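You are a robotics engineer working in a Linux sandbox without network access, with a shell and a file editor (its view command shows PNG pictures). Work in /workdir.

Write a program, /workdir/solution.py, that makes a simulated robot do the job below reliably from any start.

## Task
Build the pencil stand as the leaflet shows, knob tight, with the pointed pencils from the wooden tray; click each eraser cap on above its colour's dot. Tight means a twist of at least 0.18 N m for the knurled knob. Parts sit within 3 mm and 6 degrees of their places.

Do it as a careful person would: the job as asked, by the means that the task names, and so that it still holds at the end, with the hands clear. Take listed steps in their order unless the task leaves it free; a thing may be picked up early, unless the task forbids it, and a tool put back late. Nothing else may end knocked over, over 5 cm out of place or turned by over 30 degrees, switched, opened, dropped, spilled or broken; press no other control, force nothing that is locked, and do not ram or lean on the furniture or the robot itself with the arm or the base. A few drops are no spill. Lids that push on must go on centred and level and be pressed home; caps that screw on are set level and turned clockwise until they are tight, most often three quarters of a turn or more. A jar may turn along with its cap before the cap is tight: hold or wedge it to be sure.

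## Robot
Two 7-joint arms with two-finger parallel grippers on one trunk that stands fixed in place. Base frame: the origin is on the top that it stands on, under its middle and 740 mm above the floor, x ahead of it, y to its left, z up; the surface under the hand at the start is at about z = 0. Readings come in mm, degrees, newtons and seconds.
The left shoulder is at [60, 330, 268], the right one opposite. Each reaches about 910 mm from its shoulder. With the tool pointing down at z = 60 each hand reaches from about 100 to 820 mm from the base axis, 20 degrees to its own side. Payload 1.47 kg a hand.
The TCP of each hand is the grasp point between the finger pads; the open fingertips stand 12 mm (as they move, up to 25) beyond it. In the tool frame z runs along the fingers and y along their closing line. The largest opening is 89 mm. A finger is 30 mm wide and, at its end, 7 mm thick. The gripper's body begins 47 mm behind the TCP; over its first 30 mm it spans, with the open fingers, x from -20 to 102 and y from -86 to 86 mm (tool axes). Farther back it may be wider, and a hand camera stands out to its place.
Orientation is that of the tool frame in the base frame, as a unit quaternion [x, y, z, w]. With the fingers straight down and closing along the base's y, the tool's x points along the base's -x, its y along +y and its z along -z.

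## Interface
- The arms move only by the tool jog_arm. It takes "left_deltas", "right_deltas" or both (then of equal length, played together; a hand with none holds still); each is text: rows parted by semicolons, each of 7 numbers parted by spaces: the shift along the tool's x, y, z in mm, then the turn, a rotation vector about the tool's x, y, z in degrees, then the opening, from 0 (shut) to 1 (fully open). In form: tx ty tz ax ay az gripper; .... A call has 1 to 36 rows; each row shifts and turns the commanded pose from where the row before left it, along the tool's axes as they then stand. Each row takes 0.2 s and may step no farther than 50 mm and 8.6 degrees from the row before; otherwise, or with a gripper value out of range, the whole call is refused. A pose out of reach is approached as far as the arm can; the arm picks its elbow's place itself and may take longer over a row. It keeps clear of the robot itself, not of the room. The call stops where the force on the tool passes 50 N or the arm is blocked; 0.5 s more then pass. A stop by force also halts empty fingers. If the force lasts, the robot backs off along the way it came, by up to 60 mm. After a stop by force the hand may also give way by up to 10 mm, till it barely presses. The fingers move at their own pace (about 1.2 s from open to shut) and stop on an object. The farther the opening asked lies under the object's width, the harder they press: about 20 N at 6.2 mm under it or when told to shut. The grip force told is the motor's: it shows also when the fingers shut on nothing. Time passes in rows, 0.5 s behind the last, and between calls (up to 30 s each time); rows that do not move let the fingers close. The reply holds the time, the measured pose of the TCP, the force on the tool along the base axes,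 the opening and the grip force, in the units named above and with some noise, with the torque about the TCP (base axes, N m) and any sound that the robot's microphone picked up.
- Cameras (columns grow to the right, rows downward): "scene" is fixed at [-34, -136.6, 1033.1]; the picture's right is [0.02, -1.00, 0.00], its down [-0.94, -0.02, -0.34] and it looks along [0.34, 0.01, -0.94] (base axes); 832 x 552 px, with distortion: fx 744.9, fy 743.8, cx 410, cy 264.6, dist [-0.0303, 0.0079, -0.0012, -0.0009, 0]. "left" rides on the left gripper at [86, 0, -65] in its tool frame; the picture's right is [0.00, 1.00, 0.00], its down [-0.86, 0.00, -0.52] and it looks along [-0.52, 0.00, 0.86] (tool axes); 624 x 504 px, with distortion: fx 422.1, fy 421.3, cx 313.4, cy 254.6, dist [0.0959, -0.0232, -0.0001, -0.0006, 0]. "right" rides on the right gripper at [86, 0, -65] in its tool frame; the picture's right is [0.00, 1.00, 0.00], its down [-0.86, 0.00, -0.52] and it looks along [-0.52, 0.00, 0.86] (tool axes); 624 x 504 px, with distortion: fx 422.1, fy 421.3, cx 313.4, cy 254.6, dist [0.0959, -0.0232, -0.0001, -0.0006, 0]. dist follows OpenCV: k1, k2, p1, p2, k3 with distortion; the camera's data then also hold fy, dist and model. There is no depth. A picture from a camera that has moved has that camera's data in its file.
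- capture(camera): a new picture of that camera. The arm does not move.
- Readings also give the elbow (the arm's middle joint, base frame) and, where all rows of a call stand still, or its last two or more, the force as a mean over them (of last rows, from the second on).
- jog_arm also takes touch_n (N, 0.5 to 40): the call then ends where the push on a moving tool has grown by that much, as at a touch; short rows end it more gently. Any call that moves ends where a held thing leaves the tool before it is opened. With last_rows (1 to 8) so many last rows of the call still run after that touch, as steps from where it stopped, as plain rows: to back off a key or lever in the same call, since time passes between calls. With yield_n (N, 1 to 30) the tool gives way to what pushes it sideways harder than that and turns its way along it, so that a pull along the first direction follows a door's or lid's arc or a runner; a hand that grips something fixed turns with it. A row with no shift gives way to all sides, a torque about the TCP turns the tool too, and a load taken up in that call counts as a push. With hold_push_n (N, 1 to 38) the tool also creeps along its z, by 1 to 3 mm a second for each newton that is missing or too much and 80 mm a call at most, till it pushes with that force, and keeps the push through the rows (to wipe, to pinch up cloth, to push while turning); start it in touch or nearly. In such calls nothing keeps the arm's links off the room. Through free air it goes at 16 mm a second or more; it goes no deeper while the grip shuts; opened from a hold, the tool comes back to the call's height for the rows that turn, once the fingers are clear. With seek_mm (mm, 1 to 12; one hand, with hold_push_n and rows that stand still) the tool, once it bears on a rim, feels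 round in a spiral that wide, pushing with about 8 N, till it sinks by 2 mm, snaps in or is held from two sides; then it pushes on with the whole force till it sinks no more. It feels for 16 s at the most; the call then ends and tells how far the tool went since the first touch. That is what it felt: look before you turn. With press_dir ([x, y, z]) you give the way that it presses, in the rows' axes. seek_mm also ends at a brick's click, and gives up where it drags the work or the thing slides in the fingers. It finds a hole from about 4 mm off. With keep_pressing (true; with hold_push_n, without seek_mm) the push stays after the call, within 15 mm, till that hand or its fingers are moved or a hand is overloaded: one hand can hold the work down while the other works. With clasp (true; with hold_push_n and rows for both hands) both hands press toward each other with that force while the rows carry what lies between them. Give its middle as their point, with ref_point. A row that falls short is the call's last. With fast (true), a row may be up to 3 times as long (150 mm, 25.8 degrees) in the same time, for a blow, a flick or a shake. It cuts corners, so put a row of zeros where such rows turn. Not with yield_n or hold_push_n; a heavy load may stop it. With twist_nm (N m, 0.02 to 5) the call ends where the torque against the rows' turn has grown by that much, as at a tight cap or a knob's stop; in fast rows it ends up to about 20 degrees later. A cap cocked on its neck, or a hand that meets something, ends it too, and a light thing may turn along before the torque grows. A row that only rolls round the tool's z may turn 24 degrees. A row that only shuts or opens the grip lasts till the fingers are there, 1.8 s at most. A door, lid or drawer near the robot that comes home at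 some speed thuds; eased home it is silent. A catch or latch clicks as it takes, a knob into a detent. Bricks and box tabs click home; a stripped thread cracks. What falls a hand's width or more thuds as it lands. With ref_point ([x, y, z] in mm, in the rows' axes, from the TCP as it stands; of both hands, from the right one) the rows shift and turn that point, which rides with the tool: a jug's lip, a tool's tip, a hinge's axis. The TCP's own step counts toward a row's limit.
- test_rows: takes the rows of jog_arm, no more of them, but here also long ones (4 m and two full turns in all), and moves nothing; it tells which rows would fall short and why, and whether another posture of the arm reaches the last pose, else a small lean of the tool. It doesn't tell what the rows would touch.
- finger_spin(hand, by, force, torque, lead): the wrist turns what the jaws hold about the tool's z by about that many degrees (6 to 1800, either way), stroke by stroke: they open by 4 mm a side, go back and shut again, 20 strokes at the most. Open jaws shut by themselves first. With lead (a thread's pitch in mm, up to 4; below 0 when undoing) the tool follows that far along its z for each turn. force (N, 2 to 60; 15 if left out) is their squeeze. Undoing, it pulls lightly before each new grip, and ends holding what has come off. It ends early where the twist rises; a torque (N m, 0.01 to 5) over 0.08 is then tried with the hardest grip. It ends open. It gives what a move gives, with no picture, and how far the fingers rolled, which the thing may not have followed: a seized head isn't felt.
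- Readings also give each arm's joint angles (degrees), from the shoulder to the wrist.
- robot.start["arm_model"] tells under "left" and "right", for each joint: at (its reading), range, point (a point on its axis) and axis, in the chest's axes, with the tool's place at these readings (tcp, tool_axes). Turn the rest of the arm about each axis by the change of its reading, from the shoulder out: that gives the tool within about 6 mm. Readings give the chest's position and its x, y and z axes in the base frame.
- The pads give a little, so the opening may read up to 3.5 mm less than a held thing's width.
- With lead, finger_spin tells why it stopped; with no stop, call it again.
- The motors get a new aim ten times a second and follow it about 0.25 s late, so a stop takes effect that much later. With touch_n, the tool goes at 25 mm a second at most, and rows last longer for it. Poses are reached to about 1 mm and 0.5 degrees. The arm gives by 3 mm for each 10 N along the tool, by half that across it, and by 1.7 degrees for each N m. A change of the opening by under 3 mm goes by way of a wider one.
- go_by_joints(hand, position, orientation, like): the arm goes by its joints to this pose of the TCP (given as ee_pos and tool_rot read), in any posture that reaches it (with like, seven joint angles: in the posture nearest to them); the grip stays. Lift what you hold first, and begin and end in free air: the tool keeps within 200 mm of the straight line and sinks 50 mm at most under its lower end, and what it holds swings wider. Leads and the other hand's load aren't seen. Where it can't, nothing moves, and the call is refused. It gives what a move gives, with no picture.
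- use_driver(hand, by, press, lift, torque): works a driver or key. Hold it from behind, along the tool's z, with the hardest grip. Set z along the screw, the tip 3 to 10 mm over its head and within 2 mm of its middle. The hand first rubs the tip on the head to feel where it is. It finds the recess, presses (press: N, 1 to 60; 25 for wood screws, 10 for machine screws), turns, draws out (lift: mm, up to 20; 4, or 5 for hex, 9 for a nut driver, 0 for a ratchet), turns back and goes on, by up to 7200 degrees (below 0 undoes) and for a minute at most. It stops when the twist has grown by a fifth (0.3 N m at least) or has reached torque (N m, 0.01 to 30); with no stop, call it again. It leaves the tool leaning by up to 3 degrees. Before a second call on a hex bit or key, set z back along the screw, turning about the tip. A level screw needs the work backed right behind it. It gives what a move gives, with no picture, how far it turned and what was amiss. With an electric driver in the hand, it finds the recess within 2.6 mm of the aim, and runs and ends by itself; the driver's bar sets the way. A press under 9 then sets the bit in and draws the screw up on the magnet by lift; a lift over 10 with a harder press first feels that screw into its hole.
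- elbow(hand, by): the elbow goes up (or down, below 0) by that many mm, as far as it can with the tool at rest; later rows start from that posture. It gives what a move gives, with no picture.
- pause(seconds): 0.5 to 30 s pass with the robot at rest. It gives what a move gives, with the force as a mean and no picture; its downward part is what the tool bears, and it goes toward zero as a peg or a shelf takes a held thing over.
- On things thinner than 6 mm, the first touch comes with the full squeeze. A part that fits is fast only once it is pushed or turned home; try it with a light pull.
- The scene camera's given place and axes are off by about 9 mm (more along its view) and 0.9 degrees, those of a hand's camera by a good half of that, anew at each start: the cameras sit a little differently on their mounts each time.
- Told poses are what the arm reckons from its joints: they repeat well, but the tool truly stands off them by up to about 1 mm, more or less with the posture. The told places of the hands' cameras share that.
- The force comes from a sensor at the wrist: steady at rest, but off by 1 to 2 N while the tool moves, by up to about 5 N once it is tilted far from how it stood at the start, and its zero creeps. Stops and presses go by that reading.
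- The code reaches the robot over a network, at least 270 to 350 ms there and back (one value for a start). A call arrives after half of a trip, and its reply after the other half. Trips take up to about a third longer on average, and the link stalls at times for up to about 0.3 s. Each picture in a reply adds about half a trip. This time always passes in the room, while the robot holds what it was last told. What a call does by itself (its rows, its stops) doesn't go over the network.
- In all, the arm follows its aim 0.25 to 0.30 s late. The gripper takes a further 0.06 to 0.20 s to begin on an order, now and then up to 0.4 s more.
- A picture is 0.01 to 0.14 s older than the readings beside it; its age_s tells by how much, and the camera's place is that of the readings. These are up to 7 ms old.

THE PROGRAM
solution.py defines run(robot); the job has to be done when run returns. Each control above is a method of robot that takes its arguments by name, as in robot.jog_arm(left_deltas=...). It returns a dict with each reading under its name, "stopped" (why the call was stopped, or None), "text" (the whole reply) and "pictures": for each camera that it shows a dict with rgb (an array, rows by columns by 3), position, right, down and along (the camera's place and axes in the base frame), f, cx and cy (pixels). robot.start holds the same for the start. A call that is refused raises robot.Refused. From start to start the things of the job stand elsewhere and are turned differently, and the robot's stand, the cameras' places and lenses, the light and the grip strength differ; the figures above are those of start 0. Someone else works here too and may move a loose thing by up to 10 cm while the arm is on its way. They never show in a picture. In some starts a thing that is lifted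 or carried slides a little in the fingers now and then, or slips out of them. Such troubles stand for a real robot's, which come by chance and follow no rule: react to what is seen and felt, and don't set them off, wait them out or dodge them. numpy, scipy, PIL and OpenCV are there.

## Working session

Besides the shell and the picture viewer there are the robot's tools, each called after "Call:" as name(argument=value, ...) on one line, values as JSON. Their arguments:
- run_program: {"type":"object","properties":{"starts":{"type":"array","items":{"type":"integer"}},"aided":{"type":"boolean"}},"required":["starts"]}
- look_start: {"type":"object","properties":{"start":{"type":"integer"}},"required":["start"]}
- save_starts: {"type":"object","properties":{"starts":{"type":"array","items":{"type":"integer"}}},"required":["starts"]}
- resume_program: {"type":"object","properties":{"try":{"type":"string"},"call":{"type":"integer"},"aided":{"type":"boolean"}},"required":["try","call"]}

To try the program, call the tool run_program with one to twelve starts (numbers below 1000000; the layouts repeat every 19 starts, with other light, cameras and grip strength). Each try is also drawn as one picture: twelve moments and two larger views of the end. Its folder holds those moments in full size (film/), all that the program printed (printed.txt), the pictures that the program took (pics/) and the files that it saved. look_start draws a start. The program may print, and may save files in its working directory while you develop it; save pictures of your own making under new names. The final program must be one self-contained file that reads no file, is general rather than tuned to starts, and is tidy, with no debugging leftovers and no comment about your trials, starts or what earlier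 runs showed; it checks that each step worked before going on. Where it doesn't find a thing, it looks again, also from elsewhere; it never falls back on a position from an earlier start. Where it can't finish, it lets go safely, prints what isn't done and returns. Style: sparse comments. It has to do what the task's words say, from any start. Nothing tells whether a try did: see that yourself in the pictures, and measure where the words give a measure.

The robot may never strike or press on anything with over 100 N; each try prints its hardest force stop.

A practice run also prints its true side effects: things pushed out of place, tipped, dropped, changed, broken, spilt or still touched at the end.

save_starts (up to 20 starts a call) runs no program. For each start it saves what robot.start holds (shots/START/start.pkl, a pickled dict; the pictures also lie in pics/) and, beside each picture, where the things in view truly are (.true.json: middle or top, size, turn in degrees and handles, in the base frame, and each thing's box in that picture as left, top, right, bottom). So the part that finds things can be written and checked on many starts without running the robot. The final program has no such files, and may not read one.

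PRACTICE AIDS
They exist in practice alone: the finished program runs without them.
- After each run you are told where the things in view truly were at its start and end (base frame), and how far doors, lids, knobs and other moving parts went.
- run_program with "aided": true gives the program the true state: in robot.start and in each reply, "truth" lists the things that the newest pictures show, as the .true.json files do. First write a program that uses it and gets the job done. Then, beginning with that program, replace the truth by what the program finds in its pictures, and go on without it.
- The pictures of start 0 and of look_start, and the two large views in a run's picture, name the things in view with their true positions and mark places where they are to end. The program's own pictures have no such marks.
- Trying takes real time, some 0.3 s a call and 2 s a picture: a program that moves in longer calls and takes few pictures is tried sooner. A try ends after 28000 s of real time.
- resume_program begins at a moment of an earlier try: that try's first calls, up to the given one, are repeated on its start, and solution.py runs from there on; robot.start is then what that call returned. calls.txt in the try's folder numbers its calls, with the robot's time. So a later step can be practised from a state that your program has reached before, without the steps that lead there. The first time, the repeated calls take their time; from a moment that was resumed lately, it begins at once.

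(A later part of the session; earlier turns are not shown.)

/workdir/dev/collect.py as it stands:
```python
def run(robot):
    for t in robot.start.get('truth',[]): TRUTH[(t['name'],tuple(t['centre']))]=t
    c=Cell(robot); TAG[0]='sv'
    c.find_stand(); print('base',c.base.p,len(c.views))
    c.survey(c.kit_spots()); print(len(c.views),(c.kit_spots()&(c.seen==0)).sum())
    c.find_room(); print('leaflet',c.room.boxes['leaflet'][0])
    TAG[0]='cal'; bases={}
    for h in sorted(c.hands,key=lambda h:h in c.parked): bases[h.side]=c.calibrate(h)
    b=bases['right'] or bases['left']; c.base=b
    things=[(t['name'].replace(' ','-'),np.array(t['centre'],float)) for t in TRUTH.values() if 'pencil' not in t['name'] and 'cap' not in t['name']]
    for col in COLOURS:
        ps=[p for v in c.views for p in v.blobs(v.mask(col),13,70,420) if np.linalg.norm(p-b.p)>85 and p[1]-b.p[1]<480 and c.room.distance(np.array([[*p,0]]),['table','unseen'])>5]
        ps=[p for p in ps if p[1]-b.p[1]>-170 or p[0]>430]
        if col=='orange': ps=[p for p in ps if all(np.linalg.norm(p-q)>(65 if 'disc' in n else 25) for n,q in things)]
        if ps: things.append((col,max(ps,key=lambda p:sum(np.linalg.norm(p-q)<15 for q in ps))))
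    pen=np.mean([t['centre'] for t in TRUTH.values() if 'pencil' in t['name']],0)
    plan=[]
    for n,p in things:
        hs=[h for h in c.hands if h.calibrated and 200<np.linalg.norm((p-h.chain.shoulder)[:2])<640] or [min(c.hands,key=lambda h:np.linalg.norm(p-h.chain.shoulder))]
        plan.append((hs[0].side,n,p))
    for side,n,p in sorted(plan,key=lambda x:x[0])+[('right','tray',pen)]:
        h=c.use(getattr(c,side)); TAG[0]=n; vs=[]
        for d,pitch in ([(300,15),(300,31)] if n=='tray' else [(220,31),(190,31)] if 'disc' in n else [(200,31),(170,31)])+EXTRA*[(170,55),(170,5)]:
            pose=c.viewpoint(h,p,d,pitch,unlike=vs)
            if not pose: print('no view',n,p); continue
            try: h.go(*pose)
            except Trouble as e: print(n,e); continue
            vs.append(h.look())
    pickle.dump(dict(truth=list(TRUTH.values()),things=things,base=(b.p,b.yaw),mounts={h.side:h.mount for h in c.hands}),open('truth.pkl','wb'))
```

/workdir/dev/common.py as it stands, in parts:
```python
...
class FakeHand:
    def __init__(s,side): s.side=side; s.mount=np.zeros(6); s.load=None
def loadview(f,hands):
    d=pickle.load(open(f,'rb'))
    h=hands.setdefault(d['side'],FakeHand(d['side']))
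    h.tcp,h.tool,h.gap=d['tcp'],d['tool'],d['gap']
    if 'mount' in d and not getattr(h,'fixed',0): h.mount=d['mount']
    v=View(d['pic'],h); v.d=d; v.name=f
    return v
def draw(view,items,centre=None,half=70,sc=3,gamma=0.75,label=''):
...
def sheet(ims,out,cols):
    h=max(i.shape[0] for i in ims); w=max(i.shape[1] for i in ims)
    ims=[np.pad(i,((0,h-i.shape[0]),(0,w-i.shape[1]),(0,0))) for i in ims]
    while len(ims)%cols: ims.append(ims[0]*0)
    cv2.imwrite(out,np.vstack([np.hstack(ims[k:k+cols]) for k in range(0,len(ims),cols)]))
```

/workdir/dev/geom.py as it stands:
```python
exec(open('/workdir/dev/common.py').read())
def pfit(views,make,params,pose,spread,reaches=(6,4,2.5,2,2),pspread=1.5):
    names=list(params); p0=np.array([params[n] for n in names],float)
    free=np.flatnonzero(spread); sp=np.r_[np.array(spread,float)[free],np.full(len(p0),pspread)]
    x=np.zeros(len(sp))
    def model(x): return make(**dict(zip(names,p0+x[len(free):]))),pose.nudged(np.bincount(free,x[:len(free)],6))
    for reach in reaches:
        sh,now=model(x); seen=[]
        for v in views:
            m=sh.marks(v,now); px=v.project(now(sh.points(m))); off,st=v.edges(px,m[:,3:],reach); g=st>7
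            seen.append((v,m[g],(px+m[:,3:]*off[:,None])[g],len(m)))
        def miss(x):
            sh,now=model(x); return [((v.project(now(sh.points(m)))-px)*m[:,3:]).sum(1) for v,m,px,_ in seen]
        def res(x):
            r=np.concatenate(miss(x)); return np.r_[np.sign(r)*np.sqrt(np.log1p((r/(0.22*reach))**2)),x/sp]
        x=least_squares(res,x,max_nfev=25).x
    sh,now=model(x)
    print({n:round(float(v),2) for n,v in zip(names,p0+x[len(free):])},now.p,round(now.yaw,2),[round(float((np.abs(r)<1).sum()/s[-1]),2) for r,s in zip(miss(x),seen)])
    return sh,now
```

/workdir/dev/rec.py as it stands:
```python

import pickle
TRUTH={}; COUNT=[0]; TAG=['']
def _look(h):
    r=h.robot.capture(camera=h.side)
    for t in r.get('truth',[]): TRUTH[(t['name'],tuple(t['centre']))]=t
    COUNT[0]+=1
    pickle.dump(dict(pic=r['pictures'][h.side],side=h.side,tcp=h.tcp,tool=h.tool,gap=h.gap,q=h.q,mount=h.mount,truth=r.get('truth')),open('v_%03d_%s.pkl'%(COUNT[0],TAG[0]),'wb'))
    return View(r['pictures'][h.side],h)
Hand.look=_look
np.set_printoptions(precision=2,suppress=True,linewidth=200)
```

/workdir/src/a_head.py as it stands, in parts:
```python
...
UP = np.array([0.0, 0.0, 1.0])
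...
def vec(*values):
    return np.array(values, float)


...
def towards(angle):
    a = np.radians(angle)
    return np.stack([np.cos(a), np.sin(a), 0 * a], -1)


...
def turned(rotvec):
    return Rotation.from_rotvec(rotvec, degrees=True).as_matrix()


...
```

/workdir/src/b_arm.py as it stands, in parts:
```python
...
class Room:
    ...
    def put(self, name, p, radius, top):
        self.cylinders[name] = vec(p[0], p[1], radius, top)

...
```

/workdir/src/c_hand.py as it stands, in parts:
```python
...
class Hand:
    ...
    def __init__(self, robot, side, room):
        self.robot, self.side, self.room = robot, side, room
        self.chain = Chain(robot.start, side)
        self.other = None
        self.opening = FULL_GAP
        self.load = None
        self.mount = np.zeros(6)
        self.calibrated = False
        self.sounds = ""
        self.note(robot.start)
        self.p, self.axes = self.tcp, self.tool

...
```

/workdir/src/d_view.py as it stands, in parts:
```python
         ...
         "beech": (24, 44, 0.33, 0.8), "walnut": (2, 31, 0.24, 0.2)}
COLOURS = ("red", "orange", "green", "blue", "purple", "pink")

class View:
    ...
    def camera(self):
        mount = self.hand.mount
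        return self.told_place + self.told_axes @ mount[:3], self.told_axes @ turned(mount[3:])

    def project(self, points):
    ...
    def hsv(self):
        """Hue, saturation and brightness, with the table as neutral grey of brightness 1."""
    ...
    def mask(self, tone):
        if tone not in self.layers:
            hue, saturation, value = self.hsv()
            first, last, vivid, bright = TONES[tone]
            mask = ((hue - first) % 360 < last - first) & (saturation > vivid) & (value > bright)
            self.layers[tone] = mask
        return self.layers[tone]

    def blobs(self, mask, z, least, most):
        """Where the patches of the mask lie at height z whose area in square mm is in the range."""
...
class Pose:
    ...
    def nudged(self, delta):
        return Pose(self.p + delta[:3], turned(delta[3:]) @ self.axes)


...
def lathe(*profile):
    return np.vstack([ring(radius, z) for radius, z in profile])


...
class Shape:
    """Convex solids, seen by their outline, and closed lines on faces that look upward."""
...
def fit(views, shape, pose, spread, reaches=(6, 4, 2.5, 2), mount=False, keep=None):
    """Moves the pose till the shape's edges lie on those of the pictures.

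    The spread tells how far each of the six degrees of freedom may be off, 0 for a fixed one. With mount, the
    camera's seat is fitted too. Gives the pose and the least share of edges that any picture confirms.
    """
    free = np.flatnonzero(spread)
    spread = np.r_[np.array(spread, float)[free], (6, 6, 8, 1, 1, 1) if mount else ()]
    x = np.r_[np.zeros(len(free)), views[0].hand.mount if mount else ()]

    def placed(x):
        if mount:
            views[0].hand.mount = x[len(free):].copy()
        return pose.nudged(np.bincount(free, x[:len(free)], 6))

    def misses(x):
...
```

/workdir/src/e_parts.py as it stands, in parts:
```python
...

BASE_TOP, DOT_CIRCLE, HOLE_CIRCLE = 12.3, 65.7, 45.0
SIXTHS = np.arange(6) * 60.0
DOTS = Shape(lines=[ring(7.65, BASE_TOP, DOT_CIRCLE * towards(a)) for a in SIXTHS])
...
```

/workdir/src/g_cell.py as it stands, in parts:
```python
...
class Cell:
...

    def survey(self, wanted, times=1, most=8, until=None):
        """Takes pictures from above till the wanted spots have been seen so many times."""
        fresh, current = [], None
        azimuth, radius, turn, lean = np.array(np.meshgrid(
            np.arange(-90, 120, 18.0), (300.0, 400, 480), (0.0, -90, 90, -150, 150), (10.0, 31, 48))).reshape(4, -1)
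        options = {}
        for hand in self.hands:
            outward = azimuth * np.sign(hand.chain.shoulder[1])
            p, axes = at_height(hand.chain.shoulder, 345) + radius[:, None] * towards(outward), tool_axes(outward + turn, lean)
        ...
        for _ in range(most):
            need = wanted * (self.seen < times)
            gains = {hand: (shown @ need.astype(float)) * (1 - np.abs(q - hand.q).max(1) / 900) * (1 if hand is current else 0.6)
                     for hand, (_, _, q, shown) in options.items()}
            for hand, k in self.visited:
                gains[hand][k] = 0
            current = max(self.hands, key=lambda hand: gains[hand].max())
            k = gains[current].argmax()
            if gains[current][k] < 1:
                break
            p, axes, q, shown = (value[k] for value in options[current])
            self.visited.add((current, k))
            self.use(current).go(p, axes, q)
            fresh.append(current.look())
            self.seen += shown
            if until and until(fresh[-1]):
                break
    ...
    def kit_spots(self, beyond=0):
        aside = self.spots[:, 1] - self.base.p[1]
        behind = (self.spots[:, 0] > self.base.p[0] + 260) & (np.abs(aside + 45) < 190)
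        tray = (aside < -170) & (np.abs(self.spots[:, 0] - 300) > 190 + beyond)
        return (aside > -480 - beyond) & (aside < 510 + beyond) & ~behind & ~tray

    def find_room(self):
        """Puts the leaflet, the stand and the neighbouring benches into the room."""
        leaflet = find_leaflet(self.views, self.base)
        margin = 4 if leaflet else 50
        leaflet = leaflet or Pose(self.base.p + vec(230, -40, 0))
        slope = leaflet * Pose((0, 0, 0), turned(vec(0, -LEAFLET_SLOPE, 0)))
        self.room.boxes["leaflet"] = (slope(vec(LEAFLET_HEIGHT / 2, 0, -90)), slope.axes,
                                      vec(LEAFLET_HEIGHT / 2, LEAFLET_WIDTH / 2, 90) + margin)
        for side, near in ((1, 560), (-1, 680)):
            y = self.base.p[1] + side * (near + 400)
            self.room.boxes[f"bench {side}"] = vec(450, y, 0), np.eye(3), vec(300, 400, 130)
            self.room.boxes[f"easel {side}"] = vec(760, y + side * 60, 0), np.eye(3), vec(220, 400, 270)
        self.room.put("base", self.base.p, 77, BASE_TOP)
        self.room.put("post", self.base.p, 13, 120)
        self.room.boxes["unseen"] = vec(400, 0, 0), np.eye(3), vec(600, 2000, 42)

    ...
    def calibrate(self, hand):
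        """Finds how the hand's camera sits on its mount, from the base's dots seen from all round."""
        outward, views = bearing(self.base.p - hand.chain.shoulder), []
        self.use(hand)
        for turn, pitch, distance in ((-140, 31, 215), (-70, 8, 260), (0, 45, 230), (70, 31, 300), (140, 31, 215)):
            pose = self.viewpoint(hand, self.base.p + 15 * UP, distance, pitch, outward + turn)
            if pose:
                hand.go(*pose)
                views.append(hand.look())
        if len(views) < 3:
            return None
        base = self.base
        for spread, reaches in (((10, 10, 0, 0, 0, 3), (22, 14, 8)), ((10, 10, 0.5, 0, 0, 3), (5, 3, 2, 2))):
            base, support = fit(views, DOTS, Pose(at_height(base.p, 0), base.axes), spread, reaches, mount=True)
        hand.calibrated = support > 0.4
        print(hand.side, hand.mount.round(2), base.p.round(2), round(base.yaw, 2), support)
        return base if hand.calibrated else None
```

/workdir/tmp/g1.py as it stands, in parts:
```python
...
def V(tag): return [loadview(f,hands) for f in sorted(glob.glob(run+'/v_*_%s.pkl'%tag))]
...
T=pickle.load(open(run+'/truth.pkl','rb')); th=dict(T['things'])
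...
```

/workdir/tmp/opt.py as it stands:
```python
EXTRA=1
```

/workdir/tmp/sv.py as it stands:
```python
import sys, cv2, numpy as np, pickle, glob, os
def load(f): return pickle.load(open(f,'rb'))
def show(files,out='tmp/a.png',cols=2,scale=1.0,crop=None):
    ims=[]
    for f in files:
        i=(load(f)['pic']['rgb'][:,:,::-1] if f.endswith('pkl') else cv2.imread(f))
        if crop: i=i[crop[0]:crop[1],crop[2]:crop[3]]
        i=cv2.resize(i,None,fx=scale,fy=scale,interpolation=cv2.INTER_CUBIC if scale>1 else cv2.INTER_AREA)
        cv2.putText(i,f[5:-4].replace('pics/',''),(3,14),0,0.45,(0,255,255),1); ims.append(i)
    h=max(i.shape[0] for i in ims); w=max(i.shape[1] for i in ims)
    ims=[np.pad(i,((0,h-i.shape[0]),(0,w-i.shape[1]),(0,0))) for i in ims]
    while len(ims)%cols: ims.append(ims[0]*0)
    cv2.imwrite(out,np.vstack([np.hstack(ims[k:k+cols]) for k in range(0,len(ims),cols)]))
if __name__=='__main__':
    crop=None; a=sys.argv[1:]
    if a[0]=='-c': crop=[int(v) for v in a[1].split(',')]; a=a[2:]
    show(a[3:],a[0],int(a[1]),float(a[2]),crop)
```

View /workdir/tmp/a.png

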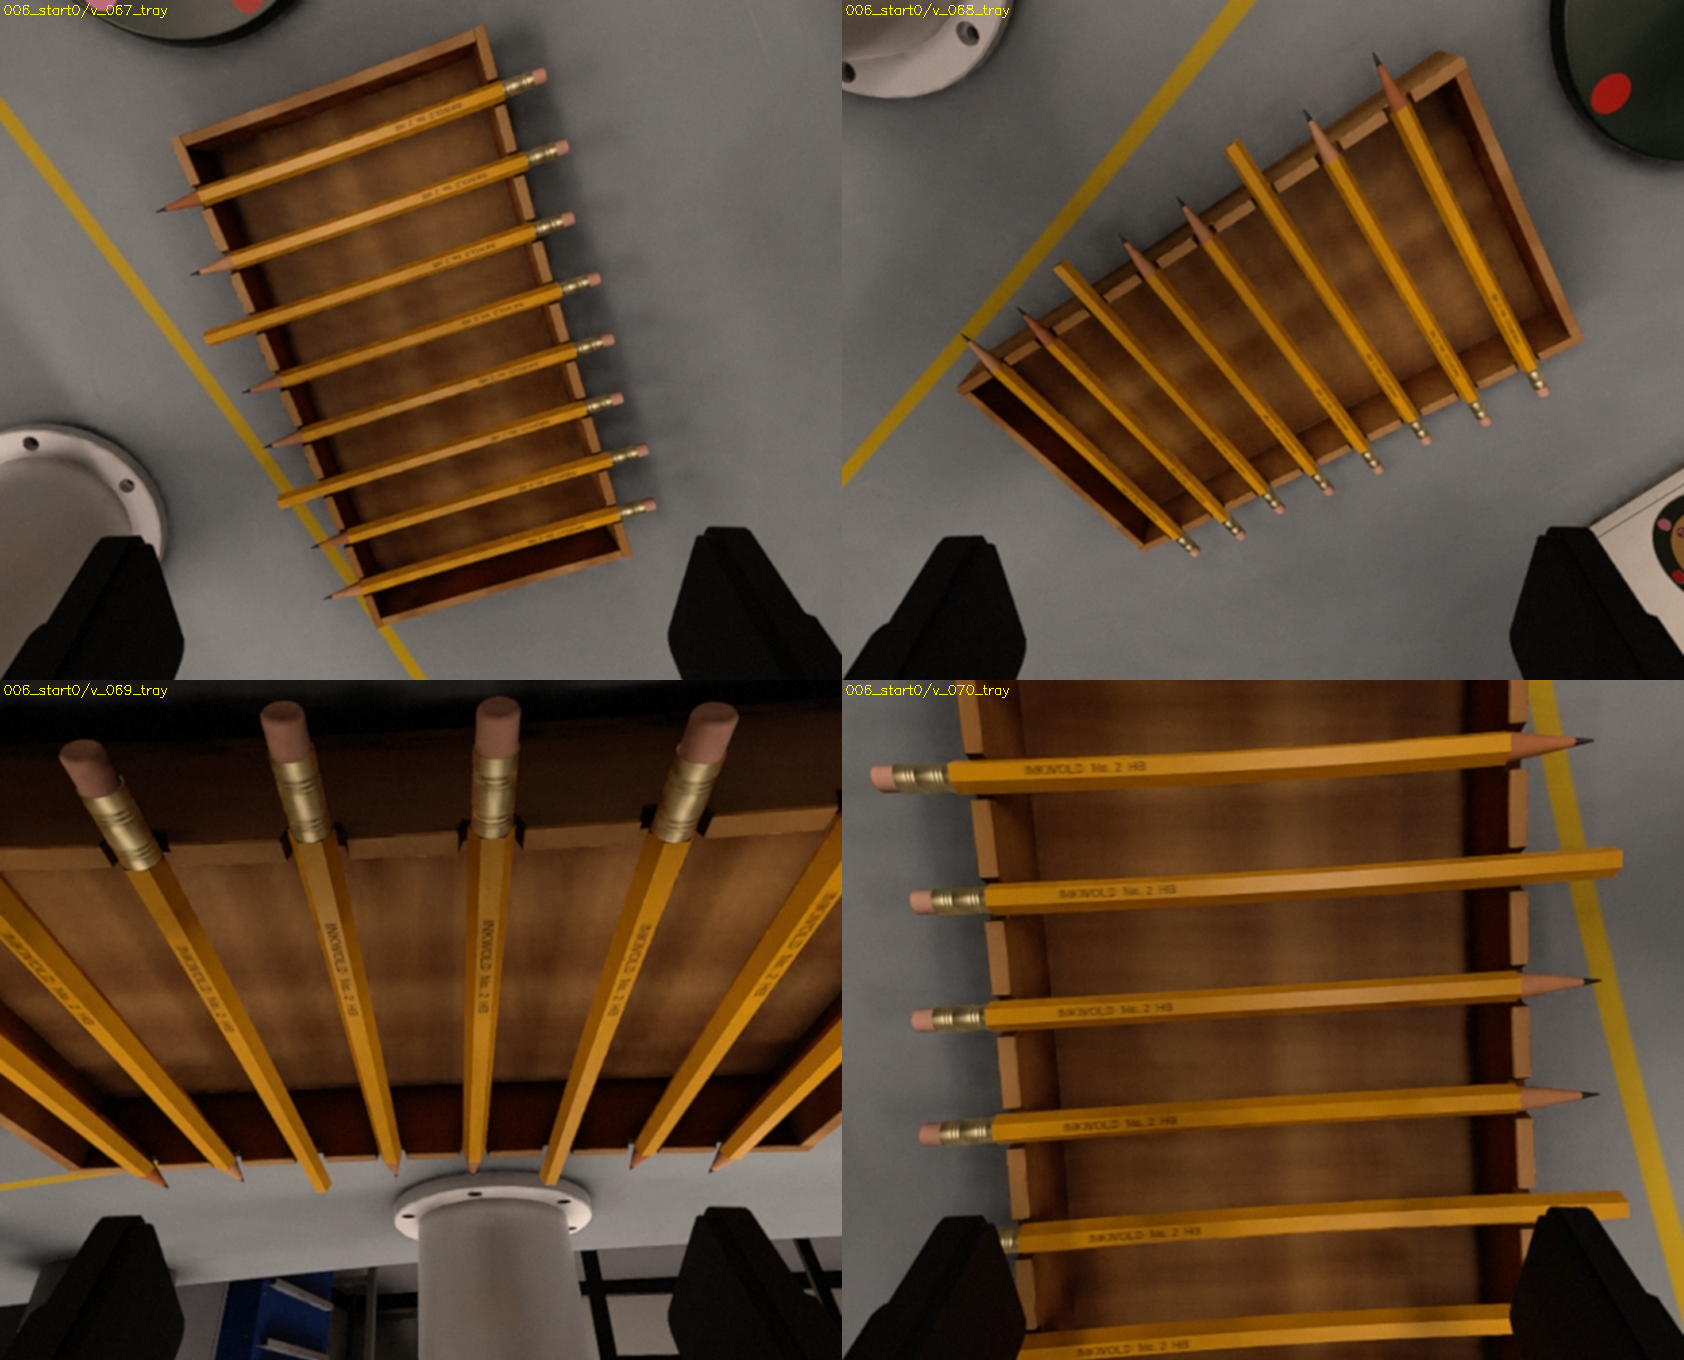

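```bash
cd /workdir && cat > tmp/g3.py <<'E'
exec(open('/workdir/tmp/g1.py').read().split("for t in T['truth']")[0])
vs=V('tray'); ims=[]
def pencil(R,c,f,rf,re,top): return Shape([lathe((0.3,0),(R,c),(R,f),(rf,f+1),(re,top))])
for t in [t for t in T['truth'] if 'pencil' in t['name']][1:5]:
    d=towards(-13.); c=np.array(t['centre'],float)-vec(0,1.5,1.5)
    p=Pose(c-95*d,np.stack([UP,np.cross(d,UP),d],1))
    par=dict(R=3.8,c=22,f=168,rf=3.7,re=3.5,top=190)
    p,s=fit([vs[0],vs[1],vs[3]],pencil(**par),p,(4,4,3,2,2,3),(8,5,3))
    sh,p=pfit(vs,pencil,par,p,(2,2,2,1,1,1),(3,2,2)); print(p(vec(0,0,95)),t['centre'],p.axes[:,2])
    if len(ims)<4: ims+=[draw(vs[k],[(sh,p)],p(vec(0,0,z)),60,3) for k in (3,0) for z in (12,175)]
sheet(ims,'tmp/a.png',4)
# colours
v=vs[3]; H,S,Vv=v.hsv()
for name,z in (('body',100),('cone',14),('ferrule',176),('eraser',186)):
    u=np.round(v.project(p(vec(0,0,z)))).astype(int); print(name,H[u[1]-2:u[1]+3,u[0]],S[u[1]-2:u[1]+3,u[0]],Vv[u[1]-2:u[1]+3,u[0]])
for v in V('sv'): print(v.hand.side,v.camera()[0],v.camera()[1][:,2])
E
python3 tmp/g3.py; python3 tmp/sv.py tmp/b.png 4 0.66 runs/006_start0/v_00[1-8]_*.pkl
```

```text
{'R': 3.97, 'c': 25.62, 'f': 167.78, 'rf': 3.7, 're': 2.65, 'top': 189.61} [ 227.47 -254.17   33.2 ] -75.16 [0.74, 0.87, 0.87, 0.59]
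[ 320.39 -273.94   32.97] [320.0, -272.0, 35.0] [ 0.98 -0.21 -0.  ]
{'R': 3.85, 'c': 23.58, 'f': 166.41, 'rf': 3.7, 're': 2.5, 'top': 192.15} [ 212.62 -316.85   31.53] 72.95 [0.91, 0.9, 0.57, 0.78]
[ 305.53 -336.69   31.13] [306.0, -335.0, 35.0] [ 0.98 -0.21 -0.  ]
{'R': 4.13, 'c': 25.72, 'f': 166.61, 'rf': 3.7, 're': 2.86, 'top': 190.12} [ 206.38 -348.48   32.46] 71.14 [0.87, 0.95, 0.62, 0.83]
[ 299.29 -368.31   31.75] [298.0, -366.0, 35.0] [ 0.98 -0.21 -0.01]
{'R': 3.81, 'c': 23.91, 'f': 167.16, 'rf': 3.7, 're': 4.04, 'top': 190.28} [ 192.64 -411.43   31.8 ] -128.44 [0.88, 0.9, 1.0, 0.89]
[ 285.61 -430.92   32.69] [286.0, -429.0, 34.0] [ 0.98 -0.21  0.01]
body [36.62 36.56 36.38 36.06 35.47] [0.73 0.72 0.72 0.74 0.81] [1.89 1.89 1.86 1.76 1.54]
cone [23.3  23.73 24.05 24.09 24.02] [0.63 0.64 0.64 0.66 0.68] [1.58 1.56 1.51 1.45 1.37]
ferrule [44.38 42.94 41.5  40.38 39.81] [0.29 0.32 0.35 0.39 0.43] [1.87 1.77 1.6  1.42 1.25]
eraser [41.09 40.88 40.75 40.56 40.34] [0.34 0.36 0.39 0.43 0.47] [1.75 1.61 1.42 1.23 1.08]
left [344.69  99.68 442.12] [-0. -0. -1.]
right [ 318.57 -165.13  414.38] [ 0.12 -0.33 -0.94]
right [220.67 -78.46 447.38] [-0.24  0.18 -0.95]
right [435.39 -34.86 447.55] [-0.17  0.25 -0.95]
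right [ 292.53 -365.88  414.16] [ 0.24 -0.26 -0.94]
right [326.77  66.31 447.04] [-0.24  0.18 -0.95]
right [ 329.08 -192.78  437.66] [ 0.    0.01 -1.  ]
left [507.32 653.97 421.55] [-0.29 -0.2  -0.94]
```

View /workdir/tmp/a.png

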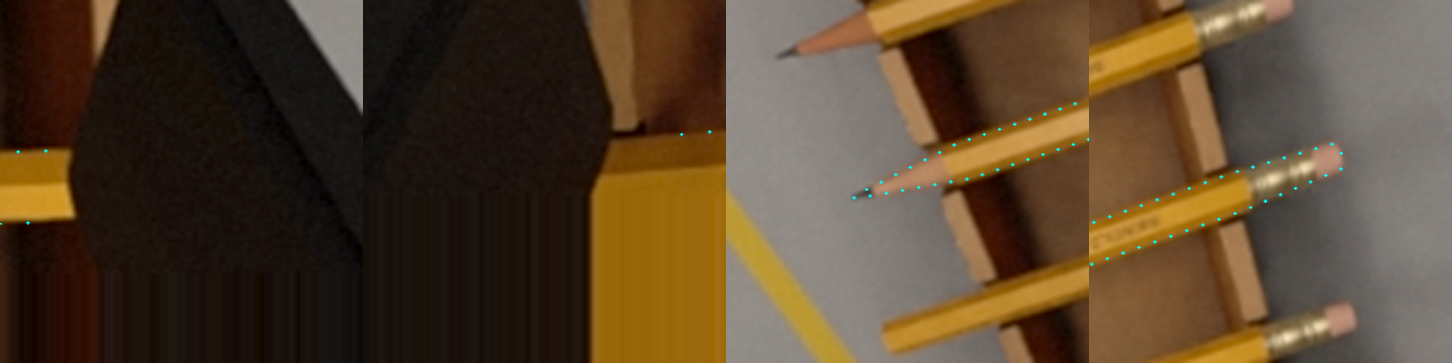

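View /workdir/tmp/b.png

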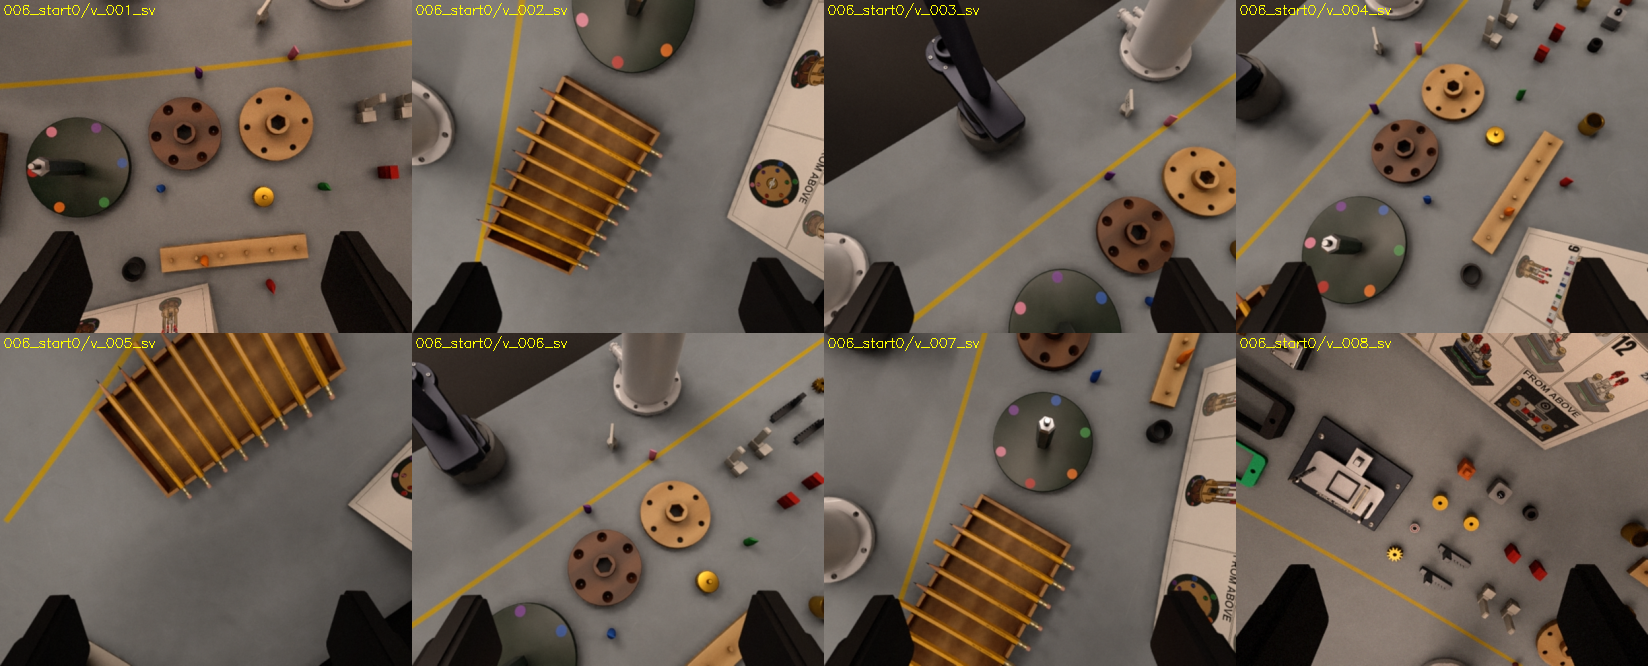

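```bash
cd /workdir && python3 - <<'E'
import re
def sub(f,a,b,n=1):
    s=open(f).read(); assert a in s,(f,a); open(f,'w').write(s.replace(a,b,n))
sub('src/c_hand.py','self.mount = np.zeros(6)\n        self.calibrated = False','self.mount = np.zeros(7)\n        self.base = None')
sub('src/d_view.py','return self.told_place + self.told_axes @ mount[:3], self.told_axes @ turned(mount[3:])',
 'return self.told_place + self.told_axes @ mount[:3] + UP * mount[6], self.told_axes @ turned(mount[3:6])')
sub('src/d_view.py','(6, 6, 8, 1, 1, 1) if mount else ()]','MOUNT_SPREAD if mount else ()]')
sub('src/d_view.py','COLOURS = (','MOUNT_SPREAD = vec(6, 6, 8, 1, 1, 1, 0.6)\nCOLOURS = (')
sub('src/e_parts.py','BASE_TOP, DOT_CIRCLE, HOLE_CIRCLE = 12.3, 65.7, 45.0','BASE_TOP, DOT_CIRCLE, HOLE_CIRCLE = 14.1, 65.7, 44.2')
s=open('src/g_cell.py').read()
i=s.index('        if len(views) < 3:\n            return None')
s=s[:i]+'''        dots = []
        for view in views:
            for colour, angle in self.bearings.items():
                place = self.base(DOT_CIRCLE * towards(angle) + BASE_TOP * UP)
                dots += [(view, angle, view.project(p)) for p in view.blobs(view.mask(colour), BASE_TOP, 110, 300)
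                         if np.linalg.norm(p - place) < 35]
        if len(dots) < 12:
            return

        def placed(x):
            hand.mount = x[:7].copy()
            return self.base.nudged(vec(x[7], x[8], -self.base.p[2], 0, 0, x[9]))

        def residuals(x):
            base = placed(x)
            misses = [view.project(base(DOT_CIRCLE * towards(angle) + BASE_TOP * UP)) - pixel for view, angle, pixel in dots]
            return np.r_[np.concatenate(misses), x[:7] / MOUNT_SPREAD]

        rough = placed(least_squares(residuals, np.zeros(10), loss="soft_l1").x)
        base, support = fit(views, DOTS, rough, (10, 10, 0, 0, 0, 3), (4, 2.5, 2), mount=True)
        print(hand.side, hand.mount.round(2), base.p.round(2), round(base.yaw, 2), support)
        if support > 0.4:
            self.base = hand.base = base
'''
s=s.replace("def survey(self, wanted, times=1, most=8, until=None):","def survey(self, wanted, times=1, most=8, least=1, until=None):").replace("if gains[current][k] < 1:","if gains[current][k] < least:")
s=s.replace("((-140, 31, 215), (-70, 8, 260), (0, 45, 230), (70, 31, 300), (140, 31, 215))","((-140, 31, 215), (-70, 3, 250), (0, 50, 230), (70, 24, 300), (140, 38, 215))")
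s=s.replace('self.room.put("post", self.base.p, 13, 120)','self.room.put("post", self.base.p, 12, 125)')
open('src/g_cell.py','w').write(s)
sub('dev/common.py','s.mount=np.zeros(6)','s.mount=np.zeros(7)')
sub('dev/common.py',"h.mount=d['mount']","h.mount=np.r_[d['mount'],0][:7]")
sub('dev/collect.py',"c.survey(c.kit_spots()); print(len(c.views),(c.kit_spots()&(c.seen==0)).sum())\n    c.find_room();",
 "c.survey(c.kit_spots(),most=4,least=12); c.find_room(); c.survey(c.kit_spots(),most=4,least=6); print(len(c.views),(c.kit_spots()&(c.seen==0)).sum())\n    c.find_room();")
sub('dev/collect.py',"bases[h.side]=c.calibrate(h)\n    b=bases['right'] or bases['left']; c.base=b","c.calibrate(h)\n    b=c.base")
sub('dev/collect.py',"h.calibrated","h.base")
E
echo "EXTRA=0" > tmp/opt.py; ./build.sh dev/rec.py dev/collect.py tmp/opt.py; python3 tmp/tab.py | cut -c1-230 | head -30
```

```text
0 L [450.0, 109.2, 273.8] R [396.3, -240.5, 311.4] sh [60.0, 330.0, 0.0] [60.0, -330.0, 0.0] [-0.1, 0.0, 268.0] rot [0.0, 1.0, 0.0, 0.0] [0.001, 1.0, -0.001, 0.001]
    brass sp 513,287,13 y114; eraser c 365,24,13 y30; eraser c 388,272,13 y38; eraser c 479,80,23 y52; eraser c 528,176,13 y4; guide di 285,210,13 y-90; knurled  394,180,13 y48; small si 119,205,20 y-41; socket d 285,70,14 y-90; t
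    pencils 6 [325.0, -241.0, 35.0] [275.0, -459.0, 35.0] 168.0
1 L [384.4, -75.3, 313.5] R [325.2, -482.5, 304.9] sh [60.0, 330.0, 0.0] [60.0, -330.0, 0.0] [0.1, 0.1, 268.0] rot [0.0, 1.0, 0.0, 0.0] [0.0, 1.0, 0.001, 0.0]
    brass sp 268,-38,13 y79; eraser c 384,-242,13 y93; eraser c 483,64,13 y98; eraser c 543,-145,13 y-70; eraser c 552,-91,13 y89; guide di 39,-147,13 y23; knurled  364,62,13 y65; small si 320,-44,20 y57; socket d 199,-188,14 y-85
    pencils 6 [288.0, -534.0, 35.0] [212.0, -745.0, 35.0] 160.0
2 L [407.3, 321.8, 298.4] R [462.6, -10.7, 297.5] sh [60.0, 330.0, 0.0] [60.0, -330.0, 0.0] [-0.1, -0.1, 268.1] rot [0.0, 1.0, 0.0, 0.0] [0.0, 1.0, 0.0, 0.0]
    brass sp 454,-17,13 y-111; eraser c 377,279,13 y106; eraser c 422,168,13 y79; eraser c 481,167,13 y-174; eraser c 507,397,13 y-58; guide di 323,418,13 y-166; knurled  397,-21,13 y92; small si 141,110,20 y171; socket d 285,270,
    pencils 6 [267.0, -32.0, 35.0] [222.0, -251.0, 35.0] 169.0
3 L [375.9, 518.8, 322.8] R [462.7, 5.0, 284.7] sh [60.0, 330.0, 0.0] [60.0, -330.0, 0.0] [-0.1, 0.1, 268.1] rot [0.0, 1.0, -0.001, 0.0] [0.0, 1.0, 0.0, 0.0]
    brass sp 284,282,13 y16; eraser c 315,511,13 y56; eraser c 384,395,13 y-109; eraser c 456,325,13 y49; eraser c 527,453,13 y-83; guide di 71,459,13 y108; knurled  583,420,13 y160; small si 247,520,20 y103; socket d 292,375,14 y
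    pencils 6 [346.0, -29.0, 35.0] [283.0, -243.0, 35.0] 164.0
4 L [390.3, 31.3, 284.0] R [424.0, -309.1, 270.0] sh [60.0, 330.0, 0.0] [60.0, -330.0, 0.0] [0.0, 0.0, 268.0] rot [0.001, 1.0, 0.0, 0.0] [0.0, 1.0, 0.0, 0.0]
    brass sp 175,2,13 y110; eraser c 176,-101,13 y-120; eraser c 290,155,13 y-177; eraser c 411,194,13 y162; eraser c 433,-54,13 y-128; guide di 116,179,13 y75; knurled  569,232,13 y-69; small si 319,308,20 y-177; socket d 288,55,
    pencils 6 [334.0, -254.0, 35.0] [316.0, -477.0, 35.0] 176.0
5 L [421.1, 192.0, 252.9] R [416.9, -199.7, 280.2] sh [60.0, 330.0, 0.0] [60.0, -330.0, 0.0] [-0.1, 0.1, 268.1] rot [-0.003, 1.0, 0.0, -0.001] [0.0, 1.0, 0.0, -0.001]
    brass sp 265,115,13 y-177; eraser c 461,-130,13 y-139; eraser c 505,3,13 y-134; eraser c 517,-146,13 y23; eraser c 543,262,13 y47; guide di 182,369,13 y179; knurled  421,165,13 y-10; small si 287,315,20 y146; socket d 147,143,
    pencils 6 [213.0, -168.0, 35.0] [323.0, -363.0, 35.0] -150.0
6 L [349.1, 304.3, 336.7] R [462.8, -10.3, 307.3] sh [60.0, 330.0, 0.0] [60.0, -330.0, 0.0] [-0.0, 0.1, 268.0] rot [0.0, 1.0, 0.0, 0.0] [0.001, 1.0, 0.0, 0.0]
    brass sp 484,111,13 y-161; eraser c 412,426,13 y162; eraser c 429,25,13 y-73; eraser c 564,329,13 y-105; eraser c 606,331,13 y29; guide di 186,439,13 y113; knurled  396,317,13 y-105; small si 463,494,20 y-28; socket d 223,276,
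    pencils 6 [331.0, -44.0, 35.0] [307.0, -267.0, 35.0] 174.0
7 L [389.2, -42.3, 304.2] R [68.3, -730.4, 347.8] sh [60.0, 330.0, 0.0] [60.0, -330.0, 0.0] [-0.0, -0.0, 267.8] rot [0.0, 1.0, 0.0, 0.0] [0.0, 1.0, 0.0, 0.0]
    brass sp 408,-491,13 y-102; eraser c 261,-144,13 y177; eraser c 332,-186,13 y-162; eraser c 406,-85,13 y-60; eraser c 437,-232,13 y54; eraser c 504,-408,13 y-84; guide di 286,0,13 y6; knurled  396,52,13 y33; small si 473,146,2
    pencils 6 [177.0, -449.0, 35.0] [229.0, -667.0, 35.0] -166.0
8 L [462.2, 15.4, 253.7] R [330.9, -323.7, 351.8] sh [60.0, 330.0, 0.0] [60.0, -330.0, 0.0] [-0.0, -0.0, 267.9] rot [0.001, 1.0, 0.0, 0.0] [0.0, 1.0, -0.001, 0.0]
    brass sp 180,-89,13 y112; eraser c 413,139,13 y-155; eraser c 436,-10,13 y24; eraser c 528,287,13 y-127; eraser c 546,181,13 y109; guide di 292,259,13 y-96; knurled  486,-133,13 y-154; small si 132,189,20 y68; socket d 295,56,
    pencils 6 [272.0, -250.0, 35.0] [238.0, -471.0, 35.0] 171.0
9 L [401.9, 473.7, 345.1] R [388.4, 49.2, 324.5] sh [60.0, 330.0, 0.0] [60.0, -330.0, 0.0] [-0.0, -0.1, 267.9] rot [0.001, 1.0, 0.0, 0.0] [0.0, 1.0, 0.0, 0.0]
    brass sp 450,249,13 y111; eraser c 361,513,13 y126; eraser c 415,404,13 y168; eraser c 454,600,13 y10; eraser c 560,504,13 y103; guide di 79,503,13 y34; knurled  313,469,13 y46; small si 566,449,20 y154; socket d 292,362,14 y-
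    pencils 6 [289.0, 28.0, 35.0] [245.0, -192.0, 35.0] 169.0
```

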